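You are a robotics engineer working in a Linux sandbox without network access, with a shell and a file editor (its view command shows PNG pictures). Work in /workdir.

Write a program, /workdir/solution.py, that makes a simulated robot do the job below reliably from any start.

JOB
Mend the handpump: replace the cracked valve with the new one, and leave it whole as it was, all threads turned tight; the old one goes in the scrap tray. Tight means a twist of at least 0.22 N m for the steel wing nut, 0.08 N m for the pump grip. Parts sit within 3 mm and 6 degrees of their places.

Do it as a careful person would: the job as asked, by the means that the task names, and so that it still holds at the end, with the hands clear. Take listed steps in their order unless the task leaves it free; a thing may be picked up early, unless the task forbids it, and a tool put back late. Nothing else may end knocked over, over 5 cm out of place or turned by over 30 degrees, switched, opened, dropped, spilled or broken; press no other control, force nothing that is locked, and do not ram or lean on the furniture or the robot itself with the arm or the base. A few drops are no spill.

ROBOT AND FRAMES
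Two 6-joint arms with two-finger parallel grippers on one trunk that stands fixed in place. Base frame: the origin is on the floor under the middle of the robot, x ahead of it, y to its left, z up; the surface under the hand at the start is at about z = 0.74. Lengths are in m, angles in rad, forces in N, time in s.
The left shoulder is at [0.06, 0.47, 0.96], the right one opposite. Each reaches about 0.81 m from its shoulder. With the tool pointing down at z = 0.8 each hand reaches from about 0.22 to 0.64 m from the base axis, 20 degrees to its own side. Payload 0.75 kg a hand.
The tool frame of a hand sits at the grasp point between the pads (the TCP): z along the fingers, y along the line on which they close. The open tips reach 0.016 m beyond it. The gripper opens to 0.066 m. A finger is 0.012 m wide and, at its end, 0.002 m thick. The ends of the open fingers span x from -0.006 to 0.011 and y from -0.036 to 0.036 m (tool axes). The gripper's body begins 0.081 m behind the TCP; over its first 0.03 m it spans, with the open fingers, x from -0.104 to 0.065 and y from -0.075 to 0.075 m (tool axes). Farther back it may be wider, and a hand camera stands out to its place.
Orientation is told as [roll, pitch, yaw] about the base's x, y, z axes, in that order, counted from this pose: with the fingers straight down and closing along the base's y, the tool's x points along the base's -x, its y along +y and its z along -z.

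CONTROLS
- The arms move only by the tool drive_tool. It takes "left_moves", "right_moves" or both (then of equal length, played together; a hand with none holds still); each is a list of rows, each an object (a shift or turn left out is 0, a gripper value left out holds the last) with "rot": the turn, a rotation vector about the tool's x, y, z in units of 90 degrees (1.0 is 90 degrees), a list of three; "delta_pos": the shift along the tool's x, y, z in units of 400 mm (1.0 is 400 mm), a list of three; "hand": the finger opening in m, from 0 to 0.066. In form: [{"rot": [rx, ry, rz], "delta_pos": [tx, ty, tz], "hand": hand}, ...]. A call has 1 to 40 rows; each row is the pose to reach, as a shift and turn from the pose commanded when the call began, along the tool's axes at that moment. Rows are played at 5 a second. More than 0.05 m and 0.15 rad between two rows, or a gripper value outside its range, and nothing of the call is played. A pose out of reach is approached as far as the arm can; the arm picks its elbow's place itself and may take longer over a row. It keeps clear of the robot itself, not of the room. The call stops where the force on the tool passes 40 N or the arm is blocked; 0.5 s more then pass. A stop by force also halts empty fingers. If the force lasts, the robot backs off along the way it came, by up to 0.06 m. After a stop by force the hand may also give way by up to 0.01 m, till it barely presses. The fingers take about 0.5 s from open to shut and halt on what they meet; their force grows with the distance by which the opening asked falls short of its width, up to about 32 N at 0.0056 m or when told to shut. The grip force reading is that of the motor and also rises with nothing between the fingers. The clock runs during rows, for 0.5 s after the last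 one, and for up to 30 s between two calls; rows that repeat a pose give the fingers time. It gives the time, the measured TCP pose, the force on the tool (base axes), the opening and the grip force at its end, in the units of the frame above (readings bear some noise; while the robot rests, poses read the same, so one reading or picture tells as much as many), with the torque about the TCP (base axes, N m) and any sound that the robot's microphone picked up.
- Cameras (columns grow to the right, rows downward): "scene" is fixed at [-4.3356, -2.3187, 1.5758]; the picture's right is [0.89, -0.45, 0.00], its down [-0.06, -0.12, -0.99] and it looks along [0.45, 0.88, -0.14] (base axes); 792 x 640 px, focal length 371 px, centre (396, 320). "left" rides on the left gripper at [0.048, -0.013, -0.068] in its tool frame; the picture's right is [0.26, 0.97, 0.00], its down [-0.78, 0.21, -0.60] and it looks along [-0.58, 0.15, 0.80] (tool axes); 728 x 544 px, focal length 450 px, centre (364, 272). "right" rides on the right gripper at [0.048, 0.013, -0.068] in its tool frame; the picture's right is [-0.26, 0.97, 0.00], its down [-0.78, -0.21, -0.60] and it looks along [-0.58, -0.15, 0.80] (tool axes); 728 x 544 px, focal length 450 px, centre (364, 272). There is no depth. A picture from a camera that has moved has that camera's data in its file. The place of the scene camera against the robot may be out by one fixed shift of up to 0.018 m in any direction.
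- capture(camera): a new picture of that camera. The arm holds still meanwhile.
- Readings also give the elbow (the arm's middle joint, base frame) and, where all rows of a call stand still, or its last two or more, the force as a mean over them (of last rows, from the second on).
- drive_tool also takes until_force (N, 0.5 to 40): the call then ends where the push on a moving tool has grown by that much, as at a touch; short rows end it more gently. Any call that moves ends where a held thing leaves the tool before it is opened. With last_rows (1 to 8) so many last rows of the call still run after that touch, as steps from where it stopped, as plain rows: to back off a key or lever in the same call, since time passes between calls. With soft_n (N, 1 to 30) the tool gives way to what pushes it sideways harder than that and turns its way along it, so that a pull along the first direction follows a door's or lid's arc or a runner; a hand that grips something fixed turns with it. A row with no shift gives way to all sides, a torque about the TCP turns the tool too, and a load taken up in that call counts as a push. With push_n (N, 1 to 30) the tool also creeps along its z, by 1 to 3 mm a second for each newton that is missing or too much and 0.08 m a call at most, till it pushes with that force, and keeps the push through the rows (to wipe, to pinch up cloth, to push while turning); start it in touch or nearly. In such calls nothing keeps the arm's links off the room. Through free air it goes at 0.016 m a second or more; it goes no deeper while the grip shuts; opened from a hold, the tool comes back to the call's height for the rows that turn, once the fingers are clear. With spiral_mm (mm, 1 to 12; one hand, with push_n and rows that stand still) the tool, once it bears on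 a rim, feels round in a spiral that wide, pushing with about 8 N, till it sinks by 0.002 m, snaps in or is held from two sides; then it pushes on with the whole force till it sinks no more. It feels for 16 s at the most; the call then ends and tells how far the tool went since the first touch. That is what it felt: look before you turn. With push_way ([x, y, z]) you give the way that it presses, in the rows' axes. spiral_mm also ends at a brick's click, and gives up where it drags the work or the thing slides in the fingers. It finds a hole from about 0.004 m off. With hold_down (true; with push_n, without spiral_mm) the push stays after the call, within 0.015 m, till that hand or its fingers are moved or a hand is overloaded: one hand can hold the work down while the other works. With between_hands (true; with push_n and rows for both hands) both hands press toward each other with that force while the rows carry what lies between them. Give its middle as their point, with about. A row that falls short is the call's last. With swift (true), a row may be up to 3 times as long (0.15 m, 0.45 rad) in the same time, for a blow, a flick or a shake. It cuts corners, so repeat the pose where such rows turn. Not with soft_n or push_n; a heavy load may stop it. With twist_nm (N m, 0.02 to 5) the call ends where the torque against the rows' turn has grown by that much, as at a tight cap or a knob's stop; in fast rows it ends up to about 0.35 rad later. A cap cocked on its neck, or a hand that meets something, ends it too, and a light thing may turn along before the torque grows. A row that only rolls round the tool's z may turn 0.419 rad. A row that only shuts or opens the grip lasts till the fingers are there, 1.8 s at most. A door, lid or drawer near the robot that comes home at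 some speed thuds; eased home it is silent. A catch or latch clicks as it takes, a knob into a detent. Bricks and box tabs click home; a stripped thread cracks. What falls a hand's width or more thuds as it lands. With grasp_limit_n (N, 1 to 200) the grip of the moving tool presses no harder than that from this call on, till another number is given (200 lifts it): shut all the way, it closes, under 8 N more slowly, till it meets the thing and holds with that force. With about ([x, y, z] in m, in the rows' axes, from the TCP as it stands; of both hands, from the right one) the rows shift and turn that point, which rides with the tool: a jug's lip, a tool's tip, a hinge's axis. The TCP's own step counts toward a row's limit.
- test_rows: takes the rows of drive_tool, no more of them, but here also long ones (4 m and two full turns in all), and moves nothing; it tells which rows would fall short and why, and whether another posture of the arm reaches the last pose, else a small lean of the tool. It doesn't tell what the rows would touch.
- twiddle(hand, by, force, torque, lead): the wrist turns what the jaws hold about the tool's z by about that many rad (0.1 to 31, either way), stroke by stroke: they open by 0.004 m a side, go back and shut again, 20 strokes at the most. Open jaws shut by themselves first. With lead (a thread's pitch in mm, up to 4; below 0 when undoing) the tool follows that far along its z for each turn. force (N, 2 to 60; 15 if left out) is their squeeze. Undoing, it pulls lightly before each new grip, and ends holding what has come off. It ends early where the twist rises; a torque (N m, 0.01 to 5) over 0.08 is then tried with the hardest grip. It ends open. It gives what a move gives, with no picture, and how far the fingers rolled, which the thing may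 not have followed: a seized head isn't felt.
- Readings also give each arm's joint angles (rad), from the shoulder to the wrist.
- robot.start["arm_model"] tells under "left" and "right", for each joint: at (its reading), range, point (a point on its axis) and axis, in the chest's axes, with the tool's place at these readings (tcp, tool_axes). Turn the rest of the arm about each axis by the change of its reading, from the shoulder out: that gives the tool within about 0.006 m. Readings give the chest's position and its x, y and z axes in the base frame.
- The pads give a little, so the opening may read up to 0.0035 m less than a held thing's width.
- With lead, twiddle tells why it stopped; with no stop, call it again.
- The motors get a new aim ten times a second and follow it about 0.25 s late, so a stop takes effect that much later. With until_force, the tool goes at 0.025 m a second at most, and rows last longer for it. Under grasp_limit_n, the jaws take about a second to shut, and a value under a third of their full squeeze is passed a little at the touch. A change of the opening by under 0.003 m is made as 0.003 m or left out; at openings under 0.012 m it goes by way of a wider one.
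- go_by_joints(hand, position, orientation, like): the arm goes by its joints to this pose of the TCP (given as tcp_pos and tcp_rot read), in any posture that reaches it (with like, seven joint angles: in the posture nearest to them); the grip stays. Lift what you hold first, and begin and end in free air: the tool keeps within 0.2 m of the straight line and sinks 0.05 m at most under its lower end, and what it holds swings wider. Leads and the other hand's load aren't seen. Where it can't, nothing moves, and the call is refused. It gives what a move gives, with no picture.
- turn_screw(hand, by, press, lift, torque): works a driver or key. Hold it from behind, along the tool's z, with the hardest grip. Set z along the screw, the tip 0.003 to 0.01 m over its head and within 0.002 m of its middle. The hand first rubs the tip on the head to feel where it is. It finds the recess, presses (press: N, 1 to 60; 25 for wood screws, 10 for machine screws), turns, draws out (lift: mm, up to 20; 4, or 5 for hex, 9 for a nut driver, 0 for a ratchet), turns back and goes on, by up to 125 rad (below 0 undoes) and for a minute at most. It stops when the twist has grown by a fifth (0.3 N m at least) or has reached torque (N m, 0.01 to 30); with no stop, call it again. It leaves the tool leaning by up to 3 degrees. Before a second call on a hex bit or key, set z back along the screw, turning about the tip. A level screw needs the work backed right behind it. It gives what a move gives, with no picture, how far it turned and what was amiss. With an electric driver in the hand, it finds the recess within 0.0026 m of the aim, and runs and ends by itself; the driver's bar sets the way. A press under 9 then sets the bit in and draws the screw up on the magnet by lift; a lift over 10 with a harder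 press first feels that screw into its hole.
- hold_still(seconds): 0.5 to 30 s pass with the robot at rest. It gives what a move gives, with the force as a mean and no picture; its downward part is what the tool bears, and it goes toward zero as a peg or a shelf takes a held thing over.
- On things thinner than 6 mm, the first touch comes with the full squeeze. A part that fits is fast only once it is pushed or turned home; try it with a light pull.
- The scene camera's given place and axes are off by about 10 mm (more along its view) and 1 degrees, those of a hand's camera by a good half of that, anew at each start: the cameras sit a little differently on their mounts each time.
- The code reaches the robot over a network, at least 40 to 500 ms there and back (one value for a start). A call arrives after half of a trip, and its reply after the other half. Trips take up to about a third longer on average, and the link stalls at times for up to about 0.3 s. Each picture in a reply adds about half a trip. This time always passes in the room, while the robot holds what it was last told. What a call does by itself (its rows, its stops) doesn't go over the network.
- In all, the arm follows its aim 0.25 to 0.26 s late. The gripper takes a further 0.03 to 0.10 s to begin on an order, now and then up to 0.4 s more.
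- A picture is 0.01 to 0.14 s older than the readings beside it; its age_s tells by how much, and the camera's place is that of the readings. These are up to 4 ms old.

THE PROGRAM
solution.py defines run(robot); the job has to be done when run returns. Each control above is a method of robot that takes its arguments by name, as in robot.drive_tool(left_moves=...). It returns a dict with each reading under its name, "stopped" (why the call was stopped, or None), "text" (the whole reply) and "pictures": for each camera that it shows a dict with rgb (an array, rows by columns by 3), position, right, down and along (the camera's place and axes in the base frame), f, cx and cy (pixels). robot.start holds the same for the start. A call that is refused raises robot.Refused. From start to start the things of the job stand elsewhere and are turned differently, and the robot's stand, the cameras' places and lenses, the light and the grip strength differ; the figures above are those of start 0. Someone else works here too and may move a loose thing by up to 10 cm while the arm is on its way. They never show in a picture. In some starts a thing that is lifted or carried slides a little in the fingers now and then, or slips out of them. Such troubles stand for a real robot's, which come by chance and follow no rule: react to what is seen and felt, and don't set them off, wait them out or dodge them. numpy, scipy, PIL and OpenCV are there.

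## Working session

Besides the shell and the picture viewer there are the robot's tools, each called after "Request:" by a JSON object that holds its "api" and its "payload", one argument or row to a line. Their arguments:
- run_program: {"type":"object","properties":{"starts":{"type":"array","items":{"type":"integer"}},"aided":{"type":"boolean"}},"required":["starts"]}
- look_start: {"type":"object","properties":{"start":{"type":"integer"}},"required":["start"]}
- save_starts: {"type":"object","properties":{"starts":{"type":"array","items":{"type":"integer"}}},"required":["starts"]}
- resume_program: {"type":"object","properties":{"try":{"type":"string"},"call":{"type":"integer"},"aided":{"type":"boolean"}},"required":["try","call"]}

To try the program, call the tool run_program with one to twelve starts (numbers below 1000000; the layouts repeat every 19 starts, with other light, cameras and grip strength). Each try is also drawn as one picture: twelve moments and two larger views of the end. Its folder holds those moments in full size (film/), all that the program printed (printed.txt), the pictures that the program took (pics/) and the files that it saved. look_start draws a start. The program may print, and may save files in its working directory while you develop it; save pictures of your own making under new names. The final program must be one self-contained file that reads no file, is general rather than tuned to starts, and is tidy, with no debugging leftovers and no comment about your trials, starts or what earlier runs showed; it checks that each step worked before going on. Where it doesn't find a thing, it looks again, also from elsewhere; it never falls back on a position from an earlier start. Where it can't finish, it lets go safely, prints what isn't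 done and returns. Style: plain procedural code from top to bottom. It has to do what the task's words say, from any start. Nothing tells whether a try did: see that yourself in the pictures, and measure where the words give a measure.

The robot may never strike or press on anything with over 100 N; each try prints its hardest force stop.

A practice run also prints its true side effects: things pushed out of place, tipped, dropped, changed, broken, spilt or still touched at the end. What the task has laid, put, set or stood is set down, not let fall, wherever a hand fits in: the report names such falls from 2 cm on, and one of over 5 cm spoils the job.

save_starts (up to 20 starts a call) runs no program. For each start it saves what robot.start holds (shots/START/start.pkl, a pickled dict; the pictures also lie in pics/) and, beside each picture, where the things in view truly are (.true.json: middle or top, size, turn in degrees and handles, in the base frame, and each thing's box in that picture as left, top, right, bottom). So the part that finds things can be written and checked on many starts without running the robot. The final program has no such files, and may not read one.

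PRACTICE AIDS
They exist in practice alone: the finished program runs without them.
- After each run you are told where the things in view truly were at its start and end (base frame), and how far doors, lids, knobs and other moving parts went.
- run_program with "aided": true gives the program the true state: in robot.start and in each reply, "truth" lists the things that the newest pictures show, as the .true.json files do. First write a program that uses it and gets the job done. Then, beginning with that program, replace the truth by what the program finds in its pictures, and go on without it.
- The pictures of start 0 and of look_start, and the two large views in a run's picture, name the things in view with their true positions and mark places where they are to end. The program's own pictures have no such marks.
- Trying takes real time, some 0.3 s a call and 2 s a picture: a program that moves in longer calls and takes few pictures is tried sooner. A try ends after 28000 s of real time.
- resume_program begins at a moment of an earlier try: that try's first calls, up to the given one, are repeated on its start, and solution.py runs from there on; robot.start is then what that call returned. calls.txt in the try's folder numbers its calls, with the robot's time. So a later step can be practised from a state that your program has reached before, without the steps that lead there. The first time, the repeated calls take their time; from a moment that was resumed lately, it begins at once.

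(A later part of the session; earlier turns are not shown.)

```bash
cd /workdir/dev; cat p60_things.py p65_carry.py
```

```text
# ---------------------------------------------------------------- finding things

STANDING = [0.004, 0.004, 0.1, 0.004, 0.004, 0.0005]  # how far a fit may turn and shift a thing that stands level
IN_FINGERS = [0.08, 0.08, 0.05, 0.003, 0.003, 0.002]
ANY_WAY = [0.1, 0.1, 0.1, 0.005, 0.005, 0.005]


def refit(arm, view, name, at, spread, reaches=(10, 5, 3), without=()):
    """Fit a thing that is about at this pose. Returns its pose and the share of its edges that match."""
    solids, behind = arm["things"][name]["solids"], scenery(arm, view, [name, *without])
    pivot = apply(at, arm["things"][name]["skin"].mean(0))
    motion, share, count, _ = fit(view, moved(solids, at), view["camera"], pivot, spread, reaches, behind, 3.0)
    miss = tint_miss(view, moved(solids, motion @ at), view["camera"], behind)
    note("refit", name, round(share, 2), count, round(float(miss), 2), (motion @ at)[:3, 3] * 1000, "yaw", np.degrees(yaw_of(motion @ at)).round(1), "moved", (motion @ at - at)[:3, 3] * 1000, np.degrees(turn_vector(motion[:3, :3])))  #dev
    return motion @ at, share * (count > 45 and miss < 0.25)


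def best_fit(arm, view, name, guesses, spread, reaches=(10, 5, 3), least=0.6, without=()):
    """Note where a thing is, if it fits the picture from one of the guesses. Tells whether it does."""
    at, share = None, 0.0
    for guess in guesses:
        if share < 0.75:
            at, share = max((at, share), refit(arm, view, name, guess, spread, reaches, without), key=lambda r: r[1])
    if share >= least:
        note_place(arm["things"][name], at)
    return share >= least


def open_bench(arm, view, without):
    """The pixels that no known thing takes up."""
    cells = stuff_map(view, scenery(arm, view, without), view["camera"], 8) == STUFFS.index("wood")
    cells = cv2.erode(cells.astype(np.uint8), np.ones((2, 2), np.uint8))
    return cv2.resize(cells, tuple(int(n) for n in view["size"]), interpolation=cv2.INTER_NEAREST)


def tray_guesses(arm, view):
    """Poses of grey patches on the bench that have the size of the tray."""
    usable = open_bench(arm, view, ["tray"])
    tint = view["tint"][..., 0]
    grey = (tint > np.percentile(tint[usable > 0], 30) + 0.11) & (usable > 0)
    cell, corner = 0.002, view["camera"][:3, 3] * [1, 1, 0] + [-0.6, -0.6, 0.02]
    grid = corner + cell * np.dstack(np.meshgrid(np.arange(600), np.arange(600)) + (np.zeros((600, 600)),))
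    plan = cv2.remap(grey.astype(np.uint8), project(view, view["camera"], grid).clip(-9, 9999).astype(np.float32), None,
                     cv2.INTER_NEAREST)
    plan = cv2.morphologyEx(cv2.morphologyEx(plan, cv2.MORPH_OPEN, np.ones((3, 3))), cv2.MORPH_CLOSE, np.ones((7, 7)))
    guesses = []
    for outline in cv2.findContours(plan, cv2.RETR_EXTERNAL, cv2.CHAIN_APPROX_SIMPLE)[0]:
        middle, sides, angle = cv2.minAreaRect(outline)
        if 0.085 < cell * min(sides) < 0.15 and 0.11 < cell * max(sides) < 0.18:
            guesses += [spun(np.radians(angle + more), [*(corner[:2] + cell * np.array(middle)), 0]) @ pose([x, y, 0])
                        for x, y in 0.015 * np.array([(0, 0), (1, 0), (-1, 0), (0, 1), (0, -1)]) for more in (0, 90)]
    return guesses


def spot(arm, view, name, middle, radius):
    """Look for a thing that stands on the bench within this far of a place. Tells whether it is found."""
    thing = arm["things"][name]
    known = [] if thing["at"] is None else [spun(yaw_of(thing["at"]), thing["at"][:3, 3] * [1, 1, 0])]
    spread = STANDING[:5] + [arm["height_doubt"]]
    if best_fit(arm, view, name, known, spread, least=0.68):
        return True
    if name == "tray":
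        return best_fit(arm, view, name, tray_guesses(arm, view), np.multiply(spread, [1, 1, 1, 3, 3, 1]), (16, 10, 5, 3), 0.65)
    yaws = np.radians(np.arange(0, 180, 12)) if name in NUTS else [yaw_of(known[0]) if known else 0.0]
    guesses = likely_places(view, thing["solids"], view["camera"], [spun(yaw) for yaw in yaws], np.asarray(middle), radius,
                            open_bench(arm, view, [name]))
    return best_fit(arm, view, name, guesses, spread, (6, 4, 3), least=0.62)


def bench_places(arm):
    """Places from which the arm can search its part of the bench."""
    left = np.sign(arm["shoulder"][1])
    places = [(0.36, 0.0), (0.56, -0.12), (0.56, 0.12), (0.35, 0.22 * left), (0.56, 0.36 * left), (0.35, 0.45 * left)]
    return [apply(arm["base"], [x, y, BENCH_HEIGHT]) * [1, 1, 0] for x, y in places if y > WORK_AREA[1] + 0.1]


def find(arm, name):
    """Find a thing on the bench: round about where it was, then with both arms all over the bench."""
    thing = arm["things"][name]
    plan = [] if thing["at"] is None else [(arm, thing["at"][:3, 3] * [1, 1, 0], swing) for swing in (0.0, 0.9, -0.9)]
    for swing in (0.0, 0.8, -0.8):
        plan += [(one, place, swing) for one in (arm, arm["other"]) for place in bench_places(one)]
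    for looker, place, swing in plan:
        make_way(looker["other"])
        view = look_at(looker, place, 0.28, -0.15, swing)
        if view and spot(looker, view, name, place, 0.2):
            return
        if view:
            thing["at"] = None
    raise Trouble(f"the {name} is not to be found")


def on_bench(thing):
    return thing["at"] is None or thing["at"][2, 3] < 0.012


def see_on_rod(arm, view, name):
    """Note a nut's height and turn on its rod. Tells whether it is there."""
    thing = arm["things"][name]
    spread = [0.01, 0.01, 0.2, 0.0007, 0.0007, 0.001]
    known = [] if on_bench(thing) else [spun(yaw_of(thing["at"]), [*HOMES[name][:2], thing["at"][2, 3]])]
    if best_fit(arm, view, name, known, spread, least=0.68):
        return True
    rests = [spun(yaw, (COVER_TOP + height) * UP) for yaw in np.radians(np.arange(0, 180, 12)) for height in (0.001, 0.006)]
    guesses = likely_places(view, thing["solids"], view["camera"], rests, HOMES[name], 0.001, 1.0)
    return best_fit(arm, view, name, known + guesses, spread, (6, 4, 3), least=0.5)


def see_in_pump(arm, view, name):
    """Note how a part sits in the pump. Tells whether it is there."""
    sight_pump(arm, view, without=[name])
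    if name in NUTS:
        return see_on_rod(arm, view, name)
    home = spun(yaw_of(arm["things"][name]["at"]), HOMES[name])
    cocked = [about(HOMES[name] + 0.018 * way, 0.25 * np.cross(way, -UP), -0.002 * way) @ home
              for way in (turn(angle * UP)[:, 0] for angle in np.arange(6) * np.pi / 3)]
    at, share = refit(arm, view, name, home, [0.02, 0.02, 0.01, 0.002, 0.002, 0.001])
    if share < 0.65 and best_fit(arm, view, name, cocked + [above(home, 0.007)], ANY_WAY, least=max(share + 0.2, 0.62)):
        return True
    if share > 0.45:
        arm["things"][name]["at"] = at
    return share > 0.45


def find_in_pump(arm, name):
    """Look whether a part is in the pump."""
    make_way(arm["other"])
    for swing in (0.0, 0.6, -0.6):
        view = look_at(arm, HOMES[name], 0.2, 0.0, swing)
        if view and see_in_pump(arm, view, name):
            return True
    return False


# ---------------------------------------------------------------- carrying the small parts

LEANS = np.radians([0, 7, 14, 21, 28, 35, 42])
HOVER = 0.045
NUDGES = 0.001 * np.array([(0, 0, 0), (0, 0, 0), (1, 0, 0), (-1, 0, 0), (0, 1, 0), (0, -1, 0),
                           (1.5, 1.5, 0), (-1.5, -1.5, 0), (1.5, -1.5, 0), (-1.5, 1.5, 0)])


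def grasps_of(name, lean):
    """The hand's poses, in a part's own frame, from which it can be taken with this lean."""
    azimuths = [90, -90, 70, -70, 110, -110] if name in NUTS else np.arange(-180, 180, 10)
    height = GRIPS[name]["height"] + 0.004 * np.sin(lean)
    return [tips_at(height * UP, tool_axes(np.radians(azimuth), lean)) for azimuth in azimuths]


def awkwardness(arm, hand):
    """A cost for leaning the hand and for turning it away from the arm's own direction."""
    return np.arccos(np.clip(-hand[2, 2], -1, 1)) + 0.1 * abs(wrap(heading(-hand[:3, 0]) - bearing(arm, hand[:3, 3])))


def way_to_take(arm, name, at, leans):
    """The best way to take a part at a pose: (cost, [hand, hand above it]), or None. Leans come with their costs."""
    last = arm["things"][name].get("grasp")
    options = [(cost + awkwardness(arm, at @ grasp) + (0 if last is None else 0.3 * (apart(grasp, last)[1] > 0.1))
                + (abs(grasp[1, 1]) if name in NUTS else 0), [at @ grasp, above(at @ grasp, HOVER)])
               for lean, cost in leans.items() for grasp in grasps_of(name, lean)]
    return best_of(arm, options, GRIPS[name]["opening"], [name])


def leans_for(arm, name, place):
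    """The leans with which a part can be set down at a place, with their costs."""
    leans = {}
    for lean in LEANS:
        turns = np.radians([0, 45, 90, 135]) if name in NUTS else [0.0]
        ways = [way_to_take(arm, name, spun(yaw, place), {lean: 0.0}) for yaw in turns]
        if any(ways):
            leans[lean] = min(way[0] for way in ways if way) - lean
    return leans


def take(arm, name, leans):
    """Pick a part up, after a last look at it from close by."""
    thing = arm["things"][name]
    make_way(arm["other"])
    for _ in range(3):
        way = way_to_take(arm, name, thing["at"], leans)
        if way is None:
            raise Slipped(f"the {arm['side']} hand cannot get at the {name}")
        grasp, before = inverse(thing["at"]) @ way[1][0], thing["at"]
        arm["grip"] = GRIPS[name]["opening"]
        go(arm, way[1][1])
        view = look(arm)
        if not (spot(arm, view, name, before[:3, 3], 0.05) if on_bench(thing) else see_in_pump(arm, view, name)):
            raise Slipped(f"the {name} is not where it was")
        hand = (thing["at"] if name in NUTS else pose(thing["at"][:3, 3], before[:3, :3])) @ grasp
        if (np.array(apart(hand, way[1][0])) < (0.008, 0.2)).all() and joints_for(arm, above(hand, 0.035)) is not None:
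            break
    else:
        raise Slipped(f"the {name} does not keep its place")
    glide(arm, hand, 0.003, glide(arm, above(hand, 0.008), 0.01))
    set_grip(arm, 0.0)
    if abs(arm["gap"] - GRIPS[name]["width"]) > 0.004:
        set_grip(arm, GRIPS[name]["opening"], 1)
        glide(arm, above(hand, HOVER), 0.012)
        raise Slipped(f"the fingers missed the {name}")
    count_as_held(arm, [name])
    thing["grasp"], thing["in_hand"][1, 3] = grasp, inverse(grasp)[1, 3]
    glide(arm, above(hand, 0.03), 0.008)


def see_in_hand(arm, view, name):
    """Measure how a part sits in the fingers."""
    at = place_of(arm["things"][name])
    guesses = [at] + [about(hand_at(arm)[:3, 3], way * 0.25 * hand_at(arm)[:3, 1]) @ at for way in (-1, 1)]
    return best_fit(arm, view, name, guesses, IN_FINGERS, (16, 8, 4, 3), least=0.5)


def way_to_put(arm, name, place, height=HOVER):
    """The best pose for a held part, upright at a place, or None."""
    thing = arm["things"][name]
    options = []
    for yaw in np.radians(np.arange(-180, 180, 10)):
        hand = spun(yaw, place) @ inverse(thing["in_hand"])
        cost = awkwardness(arm, hand) + (abs(yaw) if name == "cage" and place[2] > SEAT_FLOOR else 0)
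        options.append((cost, [above(hand, min(height, 0.02)), above(hand, HOVER)], spun(yaw, place)))
    way = best_of(arm, options, arm["gap"] + 0.012, ["new valve"] if name == "cage" else [])
    return None if way is None else way[2]


def bring_over(arm, name, place, height):
    """Carry a held part, upright, to a height above a place. Returns the pose that it is to have there."""
    at = way_to_put(arm, name, place, height)
    if at is None:
        raise Slipped(f"the {name} cannot be put there as it is held")
    go(arm, above(at @ inverse(arm["things"][name]["in_hand"]), height))
    return at


def let_go(arm, name):
    count_as_let_go(arm)
    set_grip(arm, GRIPS[name]["opening"])
    glide(arm, above(hand_at(arm), HOVER), 0.012)


def lower(arm, name, at):
    """Stand a held part at a pose that it hangs over."""
    thing = arm["things"][name]
    hand = at @ inverse(thing["in_hand"])
    glide(arm, above(hand, -0.001), 0.003, glide(arm, above(hand, 0.008), 0.01))
    let_go(arm, name)
    thing["at"] = spun(yaw_of(thing["at"]), [*thing["at"][:2, 3], at[2, 3]])


def set_down(arm, name, place):
    """Stand a held part on the bench, and see that it stands."""
    at = bring_over(arm, name, place, HOVER)
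    see_in_hand(arm, look(arm), name)
    lower(arm, name, at)
    if not spot(arm, look(arm), name, place, 0.05):
        raise Slipped(f"the {name} does not stand where it was put")


def fit_in(arm, name, place, rim):
    """Lower a held part into its narrow place in the pump. Where it misses, it stays `rim` higher and is tried again."""
    thing = arm["things"][name]
    at = bring_over(arm, name, place, rim + (0.018 if name == "cage" else 0.013))
    for nudge in NUDGES:
        view = look(arm)
        sight_pump(arm, view)
        see_in_hand(arm, view, name)
        hand = pose(nudge) @ at @ inverse(thing["in_hand"])
        lead = home_in(arm, above(hand, rim + 0.003), 0.008)
        glide(arm, above(hand, rim - 0.0055), 0.002, lead, above(hand, rim + 0.003))
        if name in NUTS:
            see_in_hand(arm, look(arm), name)
        miss = place_of(thing)[:3, 3] - place
        note("in", name, miss * 1000)  #dev
        if miss[2] < rim - 0.0025 and np.hypot(*miss[:2]) < (0.0018 if name in NUTS else 0.003):
            if rim > 0.006:
                glide(arm, above(hand, -0.0005), 0.003, lead, above(hand, rim - 0.0055))
            let_go(arm, name)
            thing["at"] = at
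            return
        glide(arm, above(hand, rim + 0.013), 0.005)
    glide(arm, above(hand, HOVER), 0.008)
    set_down(arm, name, free_place([arm], name))
    raise Slipped(f"the {name} does not go into its place")


def free_place(arms, name):
    """A place on the bench that is clear of all things and in easy reach: before the pump, or between two arms."""
    arm = arms[0]
    wanted = np.array([-0.165, 0.07]) if len(arms) == 1 else apply(arm["base"], [0.32, 0.0, BENCH_HEIGHT])[:2]
    cloud = np.vstack([apply(place_of(thing), thing["skin"])[::5, :2] for other, thing in arm["things"].items()
                       if other != name and place_of(thing) is not None])
    steps = np.arange(-0.25, 0.251, 0.01)
    shifts = sorted(np.dstack(np.meshgrid(steps, steps)).reshape(-1, 2), key=np.linalg.norm)
    for farthest in (0.56, 0.6, 0.65):
        for place in np.c_[wanted + shifts, np.zeros(len(shifts))]:
            world = apply(inverse(arm["base"]), place)
            reaches = [np.linalg.norm((world - one["shoulder"])[:2]) for one in arms]
            in_the_way = np.linalg.norm(place) < 0.165 or (place[1] > 0.09 and place[0] > -0.16)
            if (world[0] > 0.3 and 0.23 < min(reaches) and max(reaches) < farthest and not in_the_way
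                    and np.linalg.norm(cloud - place[:2], axis=1).min() > 0.055):
                return place
    raise Trouble(f"there is no room on the bench for the {name}")


def fetch(arm, name, place):
    """Get a part into the hand so that it can be put at a place; by way of the bench, where need be."""
    thing = arm["things"][name]
    if thing["holder"] is arm and way_to_put(arm, name, place) is not None:
        return
    leans = leans_for(arm, name, place)
    for one in (arm, arm["other"]):
        may_take = not thing["holder"] and (on_bench(thing) or one["side"] == "left")
        if may_take and one is arm and way_to_take(arm, name, thing["at"], leans):
            break
        if may_take or thing["holder"] is one:
            between = free_place([arm] if one is arm and arm["side"] == "left" else [arm, arm["other"]], name)
            leans_between = leans_for(one, name, between)
            if may_take and way_to_take(one, name, thing["at"], leans_between):
                take(one, name, leans_between)
            if thing["holder"] is one:
                set_down(one, name, between)
                break
    take(arm, name, leans)
```

```bash
cd /workdir/dev; cat p72_stack.py; cat p25_parts.py
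```

```text
# ---------------------------------------------------------------- the pump's upper part
# Barrel, head, cover and plunger are lifted as one stack, by the barrel and from the side. The barrel is
# held low, so that the loose head stays clear of the fingers even if it slides in them.

SIDE_GRASP = pose([0, 0, 0.081], tool_axes(np.radians(-80), np.radians(74))) @ pose([0, 0, -0.01])
BARREL_WIDTH = 0.0565
PLUNGER_DROP = 0.018  # how far the plunger sinks once it is off the cage
LIFTED = 0.168  # the barrel's foot is then well above the rods
ON_BENCH = -SEAT_FLOOR
LUGS_FOOT = 0.129


def backed(hand, distance):
    """A side grasp's pose, drawn back level."""
    return pose(-distance * unit(hand[:3, 2] * [1, 1, 0]) + 0.05 * distance * UP) @ hand


def stack_park(arm):
    """The pose on the bench at which the stack can be left."""
    options = []
    for x in np.arange(-0.1, 0.07, 0.02):
        for y in (0.23, 0.25, 0.27):
            for yaw in np.radians([0, 10, 20, 30, 40]):
                at = spun(yaw, [x, y, ON_BENCH])
                hand = at @ SIDE_GRASP
                options.append((0.5 * yaw + abs(x) + 3 * y, [above(hand, 0.01), above(backed(hand, 0.12), 0.01),
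                                                             above(hand, LIFTED - ON_BENCH)], at))
    best = best_of(arm, options, BARREL_WIDTH)
    if best is None:
        raise Trouble("there is no room on the bench for the pump's upper part")
    return best[2]


def see_stack(arm, view):
    """Note how barrel, cover and grip stand. Tells whether they are there."""
    things = arm["things"]
    before = things["barrel"]["at"]
    if not best_fit(arm, view, "barrel", [before], STANDING, (12, 6, 3)):
        return False
    for name in ("cover", "grip"):
        things[name]["at"] = things["barrel"]["at"] @ inverse(before) @ things[name]["at"]
    at = things["barrel"]["at"]
    riding = [above(at, 0.021)] + [at @ about(HOMES[name], [-0.175 * np.sign(HOMES[name][1]), 0, 0]) for name in NUTS]
    if not (best_fit(arm, view, "cover", [things["cover"]["at"], at], [0.01, 0.01, 0.1, 0.004, 0.004, 0.001], (14, 8, 4, 3))
            or best_fit(arm, view, "cover", riding, ANY_WAY, (14, 8, 4, 3))):
        return False
    turned = [things["grip"]["at"] @ spun(yaw) for yaw in (0.0, 0.3, -0.3, 0.6, -0.6)]
    best_fit(arm, view, "grip", turned, [0.01, 0.01, 0.1, 0.004, 0.004, 0.001], (14, 8, 4, 3))
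    return True


def cover_miss(things):
    """How far the cover's holes are from those of the head."""
    holes = [HOMES[name] for name in NUTS]
    return np.linalg.norm(apply(place_of(things["cover"]), holes) - apply(place_of(things["barrel"]), holes), axis=1).max()


def square_cover(arm):
    """Take the cover by one end and lay it true on the head."""
    things = arm["things"]
    at, goal = things["cover"]["at"], things["barrel"]["at"]
    grasps = [tips_at([0, y, 0.152], tool_axes(azimuth, lean)) for y in (-0.055, 0.055)
              for azimuth in (-np.pi / 2, np.pi / 2) for lean in LEANS]
    way = best_of(arm, [(awkwardness(arm, at @ grasp), [at @ grasp, above(at @ grasp, HOVER), goal @ grasp], grasp)
                        for grasp in grasps], 0.062, ["cover", "barrel", "base"], wanted=0.006)
    if way is None:
        raise Trouble("the hand cannot get at the cover")
    arm["grip"] = 0.062
    go(arm, way[1][1])
    glide(arm, way[1][0], 0.008)
    set_grip(arm, 0.0)
    hand = goal @ inverse(at) @ pose(at[:3, 0] * ((hand_at(arm) - way[1][0])[:3, 3] @ -at[:3, 0])) @ pose(hand_at(arm)[:3, 3], way[1][0][:3, :3])
    riding = max(apply(at, HOMES[name])[2] for name in NUTS) - apply(goal, COVER_TOP * UP)[2]
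    lead = glide(arm, above(hand, max(riding, 0.0) + 0.001), 0.002)
    lead = glide(arm, above(hand, max(riding, 0.0) + 0.0005), 0.002, lead)
    glide(arm, hand, 0.003, lead)
    set_grip(arm, 0.062)
    things["cover"]["at"] = goal
    glide(arm, above(hand, HOVER), 0.012)


def square_grip(arm):
    """Turn the pump's grip back to how it stood, by shutting the fingers on it."""
    grip = arm["things"]["grip"]
    grasps = [tips_at(0.206 * UP, tool_axes(azimuth, lean)) for azimuth in (0, np.pi) for lean in LEANS]
    way = best_of(arm, [(awkwardness(arm, grasp), [grasp, above(grasp, HOVER)]) for grasp in grasps], 0.05)
    if way and abs(wrap(yaw_of(grip["at"]), np.pi)) > np.radians(3.5):
        arm["grip"] = 0.05
        go(arm, way[1][1])
        glide(arm, way[1][0], 0.008)
        set_grip(arm, 0.018)
        set_grip(arm, 0.05)
        grip["at"] = np.eye(4)
        glide(arm, way[1][1], 0.012)


def grasp_stack(arm):
    things = arm["things"]
    hand = things["barrel"]["at"] @ SIDE_GRASP
    arm["grip"] = OPEN
    go(arm, above(backed(hand, 0.12), 0.01))
    lead = glide(arm, backed(hand, 0.05), 0.012)
    glide(arm, hand, 0.005, lead)
    set_grip(arm, 0.0)
    if abs(arm["gap"] - BARREL_WIDTH) > 0.004:
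        leave_stack(arm)
        raise Slipped("the fingers missed the barrel")
    count_as_held(arm, STACKED)
    arm["load"] = 1.0


def leave_stack(arm):
    hand = hand_at(arm)
    set_grip(arm, OPEN)
    glide(arm, backed(hand, 0.05), 0.008)
    glide(arm, above(backed(hand, 0.12), 0.01), 0.015)


def move_stack(arm, at, step):
    """Take the held stack to a pose, slowly enough for the loose cover to stay put."""
    glide(arm, at @ inverse(arm["things"]["barrel"]["in_hand"]), step)


def see_stack_in_hand(arm):
    """Note how far the barrel has slid down in the fingers. Tells whether the head is still well clear of them."""
    things, view = arm["things"], look(arm)
    maps, at, scores = edge_maps(view, 1.0), place_of(things["barrel"]), []
    solids = [dict(HEAD[0], edges=CREASES)] + SPOUT + moved(BARREL, np.eye(4), HIDES)
    hiding = moved(fingers(view["gap"]), hand_at(arm), HIDES)
    slides = np.arange(-0.004, 0.04, 0.001)
    for slide in slides:
        _, pixels, normals, _, _ = visible_edges(view, moved(solids, above(at, -slide)) + hiding, view["camera"], 4.0)
        columns, rows = (pixels + 1).astype(int).T
        scores.append(maps[way_of(normals), rows, columns].sum() / max(len(rows), 40))
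    note("slide", slides[np.argmax(scores)].round(3), round(max(scores), 2), np.sort(scores)[-8].round(2))  #dev
    for name in STACKED:
        note_place(things[name], above(place_of(things[name]), -slides[np.argmax(scores)]))
    slid = (inverse(things["barrel"]["in_hand"]) - SIDE_GRASP)[2, 3]
    return slid < 0.016 and abs(arm["gap"] - arm["width"]) < 0.0012


def release_stack(arm, at):
    """Let the stack down the last bit to where it is to stand, and draw the hand back."""
    things = arm["things"]
    move_stack(arm, above(at, 0.004), 0.004)
    arm["load"] = 0.0
    glide(arm, above(hand_at(arm), at[2, 3] - place_of(things["barrel"])[2, 3]), 0.002)
    count_as_let_go(arm)
    motion = at @ inverse(things["barrel"]["at"])
    for name in STACKED:
        things[name]["at"] = motion @ things[name]["at"]
    sink_plunger(things)
    leave_stack(arm)


def sink_plunger(things):
    """Note that the plunger rests on the cage in the pump, and hangs from the cover anywhere else."""
    barrel, grip = place_of(things["barrel"]), place_of(things["grip"])
    drop = 0.0 if at_home(things, "barrel", 0.01) else PLUNGER_DROP
    note_place(things["grip"], above(grip, barrel[2, 3] - drop - grip[2, 3]))


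def raise_stack(arm):
    """Lift the stack from where it stands to above the rods. If it slides too far, it is stood there again."""
    things = arm["things"]
    start = things["barrel"]["at"]
    grasp_stack(arm)
    for height, step in ((start[2, 3] + 0.035, 0.004), (LIFTED, 0.007)):
        move_stack(arm, above(start, height - start[2, 3]), step)
        sink_plunger(things)
        if not see_stack_in_hand(arm):
            stand_stack(arm, start)
            raise Slipped("the barrel has slid in the fingers")


def stand_stack(arm, at):
    """Let the held stack down on the pump or on the bench, from straight above."""
    if at[2, 3] > ON_BENCH / 2 and place_of(arm["things"]["barrel"])[2, 3] > ROD_TOP - LUGS_FOOT:
        thread_stack(arm)
    elif at[2, 3] < ON_BENCH / 2:
        move_stack(arm, above(at, 0.025), 0.008)
        see_stack_in_hand(arm)
    release_stack(arm, at)


def carry_stack(arm, at):
    """Move the standing stack to a pose on the pump or on the bench."""
    raise_stack(arm)
    move_stack(arm, above(at, LIFTED - at[2, 3]), 0.005)
    see_stack_in_hand(arm)
    stand_stack(arm, at)


def find_stack(arm):
    """Look at the standing stack till it is made out."""
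    things = arm["things"]
    make_way(arm["other"])
    for swing in (0.0, 0.5, -0.5, 0.9, -0.9):
        view = look_at(arm, apply(things["barrel"]["at"], 0.13 * UP), 0.24, 0.1, swing)
        if view and at_home(things, "barrel", 0.01):
            sight_pump(arm, view, without=["cover", "grip"])
        if view and see_stack(arm, view):
            note("cover miss", cover_miss(things), "grip yaw", np.degrees(yaw_of(things["grip"]["at"])))  #dev
            return
    raise Trouble("the pump's upper part is not to be found")


def check_stack(arm):
    """Look at the standing stack, and see to it that its cover lies true."""
    for _ in range(4):
        find_stack(arm)
        if cover_miss(arm["things"]) < (0.0025 if at_home(arm["things"], "barrel", 0.01) else 0.0012):
            return
        square_cover(arm)
    raise Trouble("the cover does not lie true")


def watch_stack(arm, swings):
    """Have the other arm's camera measure, from two sides, how the held stack hangs over the rods."""
    things, other = arm["things"], arm["other"]
    at = place_of(things["barrel"])
    pivot, total, pull = apply(at, 0.135 * UP), np.diag(1 / np.square(ANY_WAY)), np.zeros(6)
    for swing in swings:
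        view = look_at(other, 0.1 * UP, 0.28, 0.4, swing)
        if view and any(sight_pump(other, view, rough) for rough in (False, True)):
            motion, share, _, covariance = fit(view, moved(things["barrel"]["solids"], at), view["camera"], pivot, ANY_WAY,
                                               (16, 8, 4, 3), scenery(other, view, ["barrel"]), 3.0)
            along = np.r_[0, 0, 0, 0.01 * (pivot - view["camera"][:3, 3])]
            information = np.linalg.inv(covariance + np.outer(along, along)) * (share > 0.5)
            note("watch", round(share, 2), view["camera"][:3, 3], (apply(motion, pivot) - pivot) * 1000, np.degrees(turn_vector(motion[:3, :3])))  #dev
            total, pull = total + information, pull + information @ np.r_[turn_vector(motion[:3, :3]), apply(motion, pivot) - pivot]
    state = np.linalg.solve(total, pull)
    for name in STACKED:
        note_place(things[name], about(pivot, state[:3], state[3:]) @ place_of(things[name]))
    note_stack(things)  #dev


def note_stack(things):  #dev
    at = place_of(things["barrel"])  #dev
    note("stack head", apply(at, 0.135 * UP) * 1000, "foot", apply(at, 0.035 * UP) * 1000, np.degrees(turn_vector(at[:3, :3])))  #dev


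def thread_stack(arm):
    """Let the held stack down till the rods have gone through head and cover."""
    barrel, swings = arm["things"]["barrel"], [-0.55, 0.55]
    clear = ROD_TOP - LUGS_FOOT + 0.005
    for x, y, yaw in [(0, 0, 0), (0, 0, 0), (1, 0, 0), (-1, 0, 0), (0, 1, 0), (0, -1, 0), (0, 0, 1), (0, 0, -1)] * 2:
        move_stack(arm, pose((clear + 0.018) * UP), 0.007)
        watch_stack(arm, swings)
        swings.reverse()
        hand = spun(0.025 * yaw, [0.0015 * x, 0.0015 * y, 0]) @ inverse(barrel["in_hand"])
        lead = home_in(arm, above(hand, clear), 0.008)
        for start, end in ((clear, clear - 0.013), (clear - 0.013, clear - 0.029)):
            glide(arm, above(hand, end), 0.002, lead, above(hand, start))
            note_stack(arm["things"])  #dev
            if place_of(barrel)[2, 3] > end + 0.003:
                break
        else:
            return
    raise Trouble("the pump's upper part does not go down the rods")


# ---------------------------------------------------------------- the parts
# The pump's frame: origin on the bench under the barrel, z up, the spout towards -x.

BENCH_HEIGHT = 0.74
ROD_Y = 0.06
ROD_TOP = 0.174
COVER_TOP = 0.162
SEAT_FLOOR, SEAT_RIM = 0.035, 0.045
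BENCH = [block((-1.5, -1.5, -0.02), (1.5, 1.5, 0), "wood", edges=HIDES)]
FLANGE = np.array([(0.0475, 0), (0.0156, 0.0776), (-0.0156, 0.0776), (-0.0475, 0), (-0.0156, -0.0776), (0.0156, -0.0776)])
BASE = [
    block((-0.0593, -0.0994, 0), (0.0593, 0.0994, 0.0157), "board"),
    block((-0.0105, -0.1214, 0), (0.0105, 0.1214, 0.0045), "steel"),
    prism(rounded(FLANGE, [0.0457, 0.0104, 0.0104] * 2), 0.0168, 0.0339, "blue"),
    prism(rounded(FLANGE - 0.0011 * unit(FLANGE), [0.0457, 0.0104, 0.0104] * 2), 0.0157, SEAT_FLOOR, "blue"),
    drum((0.03, 0, 0.025), (0.095, 0, 0.025), 0.008, "brass", edges=HIDES),
    post(0, SEAT_FLOOR, SEAT_RIM, 0.024, "brass", bore=0.021, edges=CREASES),
    post(0, SEAT_FLOOR, SEAT_RIM - 0.0002, 0.0212, "black", bore=0.0208, edges=HIDES),  # its inner wall lies in shade
    post(0, SEAT_FLOOR, SEAT_FLOOR + 0.0002, 0.0118, "black"),
    post(ROD_Y, SEAT_FLOOR, ROD_TOP, 0.0037, "steel"),
    post(-ROD_Y, SEAT_FLOOR, ROD_TOP, 0.0037, "steel"),
]
BARREL = [post(0, SEAT_FLOOR, 0.125, 0.0292, "white")]
HEAD = [
    post(0, 0.1179, 0.1532, 0.0337, "blue"),
    post(ROD_Y, 0.129, 0.1532, 0.0107, "blue"),
    post(-ROD_Y, 0.129, 0.1532, 0.0107, "blue"),
    block((-0.0053, -ROD_Y, 0.1292), (0.0053, ROD_Y, 0.1532), "blue"),
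]
SPOUT = [drum((-0.0621, 0, 0.139), (-0.03, 0, 0.139), 0.00875, "blue"),
         drum((-0.0621, 0, 0.139), (-0.074, 0, 0.1272), 0.00875, "blue")]
COVER = [
    block((-0.0217, -0.074, 0.1532), (0.0217, 0.074, COVER_TOP), "blue"),
    prism([(0.0336, -0.013), (0.0336, 0.013), (0.0217, 0.026), (-0.0217, 0.026), (-0.0336, 0.013),
           (-0.0336, -0.013), (-0.0217, -0.026), (0.0217, -0.026)], 0.1532, COVER_TOP, "blue"),
    post(0, COVER_TOP, 0.174, 0.0107, "brass"),
    post(ROD_Y, 0.161, COVER_TOP + 0.0001, 0.0053, "black"),
    post(-ROD_Y, 0.161, COVER_TOP + 0.0001, 0.0053, "black"),
]
PLUNGER = [
    post(0, COVER_TOP, 0.2, 0.0046, "steel"),
    post(0, 0.192, 0.21, 0.0087, "brass"),
    drum((-0.0421, 0, 0.214), (0.0421, 0, 0.214), 0.0109, "red"),
]

# The loose parts have their origin in the middle of their underside. A nut's wings lie along y.
WING_PLANE = pose(axes=np.array([[0.0, 0, 1], [1, 0, 0], [0, 1, 0]]))
WING = np.array([(0.007, 0.0011), (0.019, 0.0051), (0.0213, 0.0175), (0.0191, 0.0206), (0.0111, 0.02), (0.0069, 0.0105)])
NUT = [post(0, 0, 0.0115, 0.0089, "chrome", edges=CREASES), post(0, 0.011, 0.0116, 0.0043, "black"),
       prism(WING, -0.002, 0.002, "chrome", WING_PLANE, CREASES),
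       prism(WING[::-1] * [-1, 1], -0.002, 0.002, "chrome", WING_PLANE, CREASES)]
STEM = post(0, 0.0056, 0.0218, 0.0069, "brass", edges=CREASES)
OLD_VALVE = [post(0, 0, 0.0036, 0.0203, "black"), post(0, 0.0048, 0.0056, 0.0119, "brass"), STEM]
NEW_VALVE = [post(0, 0, 0.0036, 0.0203, "leather"), post(0, 0.0036, 0.0056, 0.0119, "brass"), STEM]
CAGE = [post(0, 0, 0.005, 0.0195, "brass", edges=HIDES), post(0, 0.005, 0.009, 0.024, "brass"),
        post(0, 0.009, 0.025, 0.02, "brass", edges=HIDES), post(0, 0.025, 0.0272, 0.024, "brass"),
        post(0, 0.0272, 0.029, 0.0222, "brass", edges=CREASES)]
RIM = np.array([(0.065, -0.042), (0.065, 0.042), (0.058, 0.049), (-0.058, 0.049),
                (-0.065, 0.042), (-0.065, -0.042), (-0.058, -0.049), (0.058, -0.049)])
TRAY_FLOOR = 0.004
TRAY = [prism(0.97 * RIM, 0, TRAY_FLOOR, "steel", edges=HIDES)] + [  # the outside of its walls mirrors the bench
    wall for a, b in zip(RIM, np.roll(RIM, -1, axis=0))
    for wall in (prism([a, b, 0.96 * b, 0.96 * a], TRAY_FLOOR, 0.029, "steel"),
                 prism([1.005 * a, 1.005 * b, 0.97 * b, 0.97 * a], 0, 0.0285, "wood", edges=HIDES))]

SHAPES = {"base": BASE, "barrel": BARREL + HEAD + SPOUT, "cover": COVER, "grip": PLUNGER, "left nut": NUT, "right nut": NUT,
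          "cage": CAGE, "old valve": OLD_VALVE, "new valve": NEW_VALVE, "tray": TRAY}
NUTS = ("left nut", "right nut")
STACKED = ("barrel", "cover", "grip")
HOMES = {name: np.array(place, float) for name, place in {  # where the parts sit in the whole pump
    "base": (0, 0, 0), "barrel": (0, 0, 0), "cover": (0, 0, 0), "grip": (0, 0, 0),
    "left nut": (0, ROD_Y, COVER_TOP), "right nut": (0, -ROD_Y, COVER_TOP),
    "old valve": (0, 0, SEAT_FLOOR), "new valve": (0, 0, SEAT_FLOOR), "cage": (0, 0, 0.04)}.items()}
NUT_GRIP = dict(height=0.0035, opening=0.03, width=0.0163)  # the fingertips' height, and the gap before and after
VALVE_GRIP = dict(height=0.01, opening=0.028, width=0.0126)
GRIPS = {"left nut": NUT_GRIP, "right nut": NUT_GRIP, "old valve": VALVE_GRIP, "new valve": VALVE_GRIP,
         "cage": dict(height=0.016, opening=0.062, width=0.047)}

FINGER_END = 0.0165
TIPS = np.array([0.003, 0.0, FINGER_END])


def finger_piece(gap, side, near, far, edges=OUTLINE):
    """The stretch of a finger between two distances from its end, in the tool's frame."""
    def section(back):
        xs = (-0.0019 - 0.36 * back, 0.008 + 0.199 * back)
        ys = sorted([side * (gap / 2 + 0.1 * back), side * (gap / 2 + 0.0017 + 0.448 * back)])
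        return [(xs[i], ys[j], FINGER_END - back) for i, j in ((0, 0), (1, 0), (1, 1), (0, 1))]

    return frustum(section(far), section(near), "black", edges=edges)


def fingers(gap):
    """Both fingers as the hand's camera sees them."""
    solids = []
    for side in (-1, 1):
        solids += [finger_piece(gap, side, 0.0, 0.052), finger_piece(gap, side, 0.052, 0.09, edges=HIDES),
                   drum((0.015, side * (gap / 2 + 0.005), -0.056), (0.015, side * (gap / 2 + 0.032), -0.056),
                        0.019, "black", edges=HIDES)]
    return solids
```

```bash
cd /workdir/runs/035_start18; grep -n "#####\|Refused\|Error" log.txt | tail -8; n=$(grep -n "Traceback" log.txt | head -1 | cut -d: -f1); sed -n "$((n-14)),$((n+30))p" log.txt | cut -c1-330
```

```text
636:##### take out the cage
688:##### put the cracked valve in the scrap tray
789:##### put in the new valve
852:##### put back the cage
919:##### put back barrel, head and cover
1049:##### screw on the left wing nut
1200:Refused: row 1 steps farther than a row can; nothing moved
      TRUTH new valve [0.489, 0.15, 0.787] yaw 61.0 tilt 0 [0.775, 0.798]
      TRUTH valve cage [0.49, 0.149, 0.794] yaw -90.0 tilt 0 [0.78, 0.809]
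      TRUTH pump barrel [0.49, 0.15, 0.82] yaw -91.0 tilt 0 [0.775, 0.865]
      TRUTH pump plunger [0.49, 0.15, 0.875] yaw -89.0 tilt 0 [0.809, 0.942]
      TRUTH spout head [0.467, 0.15, 0.875] yaw -90.0 tilt 0 [0.858, 0.893]
      TRUTH pump cover [0.49, 0.15, 0.903] yaw -90.0 tilt 0 [0.893, 0.914]
      TRUTH steel wing nut [0.49, 0.21, 0.92] yaw 11.0 tilt 0 [0.909, 0.931]
      TRUTH steel wing nut [0.307, 0.149, 0.751] yaw 130.0 tilt 0 [0.74, 0.762]
      TRUTH pump grip [0.49, 0.15, 0.948] yaw -89.0 tilt 0 [0.932, 0.965]
      TRUTH leaflet [0.845, 0.341, 0.873] yaw -80.0 tilt 0 [0.74, 1.005]
      TRUTH scrap tray [0.63, -0.15, 0.755] yaw -90.0 tilt 0 [0.74, 0.77]
sight 0.87 175 off [-0.21 -1.6  -0.2 ] 0.34
refit left nut 0.71 103 0.08 [  0.64  59.36 169.98] yaw 100.7 moved [ 0.64 -0.64  0.58] [0.21 0.16 0.72]
fork left nut 0.0 (np.float64(0.0), np.float64(-31.4541412086131))
Traceback (most recent call last):
  File "solution.py", line 2132, in run
    step(left)
    ~~~~^^^^^^
  File "solution.py", line 2097, in <lambda>
    ("screw on the left wing nut", lambda arm: screw_on(arm, "left nut")),
                                               ~~~~~~~~^^^^^^^^^^^^^^^^^
  File "solution.py", line 2074, in screw_on
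    return run_down(arm, name)
  File "solution.py", line 1632, in run_down
    check_nut(arm, name, axes)
    ~~~~~~~~~^^^^^^^^^^^^^^^^^
  File "solution.py", line 1597, in check_nut
    raise_fork(arm, name, axes)
    ~~~~~~~~~~^^^^^^^^^^^^^^^^^
  File "solution.py", line 1558, in raise_fork
    if not any(send(arm, follow(arm, [joints] * 2)) for _ in range(3)):
           ~~~^^^^^^^^^^^^^^^^^^^^^^^^^^^^^^^^^^^^^^^^^^^^^^^^^^^^^^^^
  File "solution.py", line 1558, in <genexpr>
    if not any(send(arm, follow(arm, [joints] * 2)) for _ in range(3)):
               ~~~~^^^^^^^^^^^^^^^^^^^^^^^^^^^^^^^^
  File "solution.py", line 678, in send
    reply = arm["robot"].drive_tool(**{arm["side"] + "_moves": rows}, **options)
Refused: row 1 steps farther than a row can; nothing moved

   leg [-0.01  0.06  0.23] 0.0
```

```bash
cd /workdir/runs/035_start18; sed -n "1130,1165p" log.txt | grep -v TRUTH | cut -c1-330; sed -n "1200,1215p" log.txt | cut -c1-400; tail -12 calls.txt | cut -c1-300
```

```text
sight 0.8 181 off [-0.5  -0.83  0.07] 0.17
refit left nut 0.57 84 0.12 [ -2.18  59.68 187.34] yaw 99.4 moved [-2.88 -0.18  0.35] [ 0.58  0.62 -0.67]
refit left nut 0.21 28 0.1 [  5.52  58.62 189.52] yaw 100.4 moved [-0.13 -0.34 -0.03] [1.05 1.33 0.88]
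refit left nut 0.26 33 0.14 [ -4.02  60.57 185.91] yaw 98.7 moved [ 0.7  -0.27  0.17] [-0.1  -3.06 -0.96]
   . l t=791.9 n=9 p=[ -4.53  61.2  199.39] gap=15.6 F=[0.1 0.  1.3] T=[0.09 0.05 0.  ] lag=[ 0.36 -0.34  0.1  -1.1  -0.39  0.99]  
home in [ 0.41 -0.58  1.51] [0. 0. 0. 0. 0. 0.]
   . l t=794.1 n=8 p=[ -5.16  61.38 198.09] gap=15.6 F=[ 0.8 -0.6  2.1] T=[0.03 0.03 0.03] lag=[ 0.11 -0.33 -0.08  0.37 -0.43 -0.61]  
home in [-0.07 -0.31  0.29] [ 0.06  0.06  0.3  -0.85 -0.15  0.61]
   . l t=795.9 n=6 p=[ -5.58  61.13 190.71] gap=15.4 F=[-4.2  2.6  7.2] T=[0.12 0.14 0.04] lag=[ 0.1  -0.16 -0.12  0.2  -0.41 -0.08]  
picture 65 left t=795.9
refit left nut 0.56 88 0.14 [ -0.98  59.85 170.49] yaw 100.2 moved [-1.34  0.64  0.35] [0.41 1.75 0.31]
refit left nut 0.2 23 0.13 [  5.    58.1  170.58] yaw 97.7 moved [-0.28 -0.26 -1.54] [-0.28  1.51 -1.83]
refit left nut 0.39 59 0.15 [ -4.07  59.8  170.86] yaw 99.3 moved [ 0.81 -0.32  1.4 ] [-2.08 -7.27 -0.31]
in left nut [-0.98 -0.15  1.09]
   . l t=797.9 n=2 p=[ -5.89  59.78 188.67] gap=30.4 F=[-0.6  0.5  0.4] T=[-0.02  0.    0.01] lag=[ 0.12 -0.36 -0.24  0.17  0.2  -0.13]  
   . l t=799.5 n=5 p=[ -6.84  60.   231.97] gap=30.4 F=[ 0.2  0.3 -2.8] T=[-0.06 -0.04  0.01] lag=[ 0.3  -1.69 -0.92 -0.46 -0.41 -0.  ]  
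picture 66 left t=799.5
Refused: row 1 steps farther than a row can; nothing moved

   leg [-0.01  0.06  0.23] 0.0
   . l t=803.9 n=21 p=[-16.52  60.52 275.54] gap=27.4 F=[ 3.  -2.4 -0.9] T=[0.08 0.04 0.03] lag=[ -33.22  -25.89  -29.09  176.37   60.08 -160.16]  ['left hand out of reach, approached as far as the arm can: row 7 (row 7: joint 4 at its end (1 is at the shoulder); short by 0.008 m and 0.105 rad)']
   leg [-0.01  0.07  0.27] 0.0
   . l t=812.8 n=34 p=[-186.19  317.58  360.36] gap=27.4 F=[ 0.3 -0.5 -2.4] T=[ 0.03 -0.02  0.07] lag=[-0.13 -0.71 -1.27  0.1   0.06 -0.48]  
262 787.1 s drive_tool
263 787.1 s capture
264 791.9 s drive_tool
265 794.1 s drive_tool
266 795.9 s drive_tool
267 795.9 s capture
268 797.9 s drive_tool
269 799.5 s drive_tool
270 799.5 s capture
271 803.9 s drive_tool
272 804.7 s go_by_joints
273 812.8 s drive_tool
```

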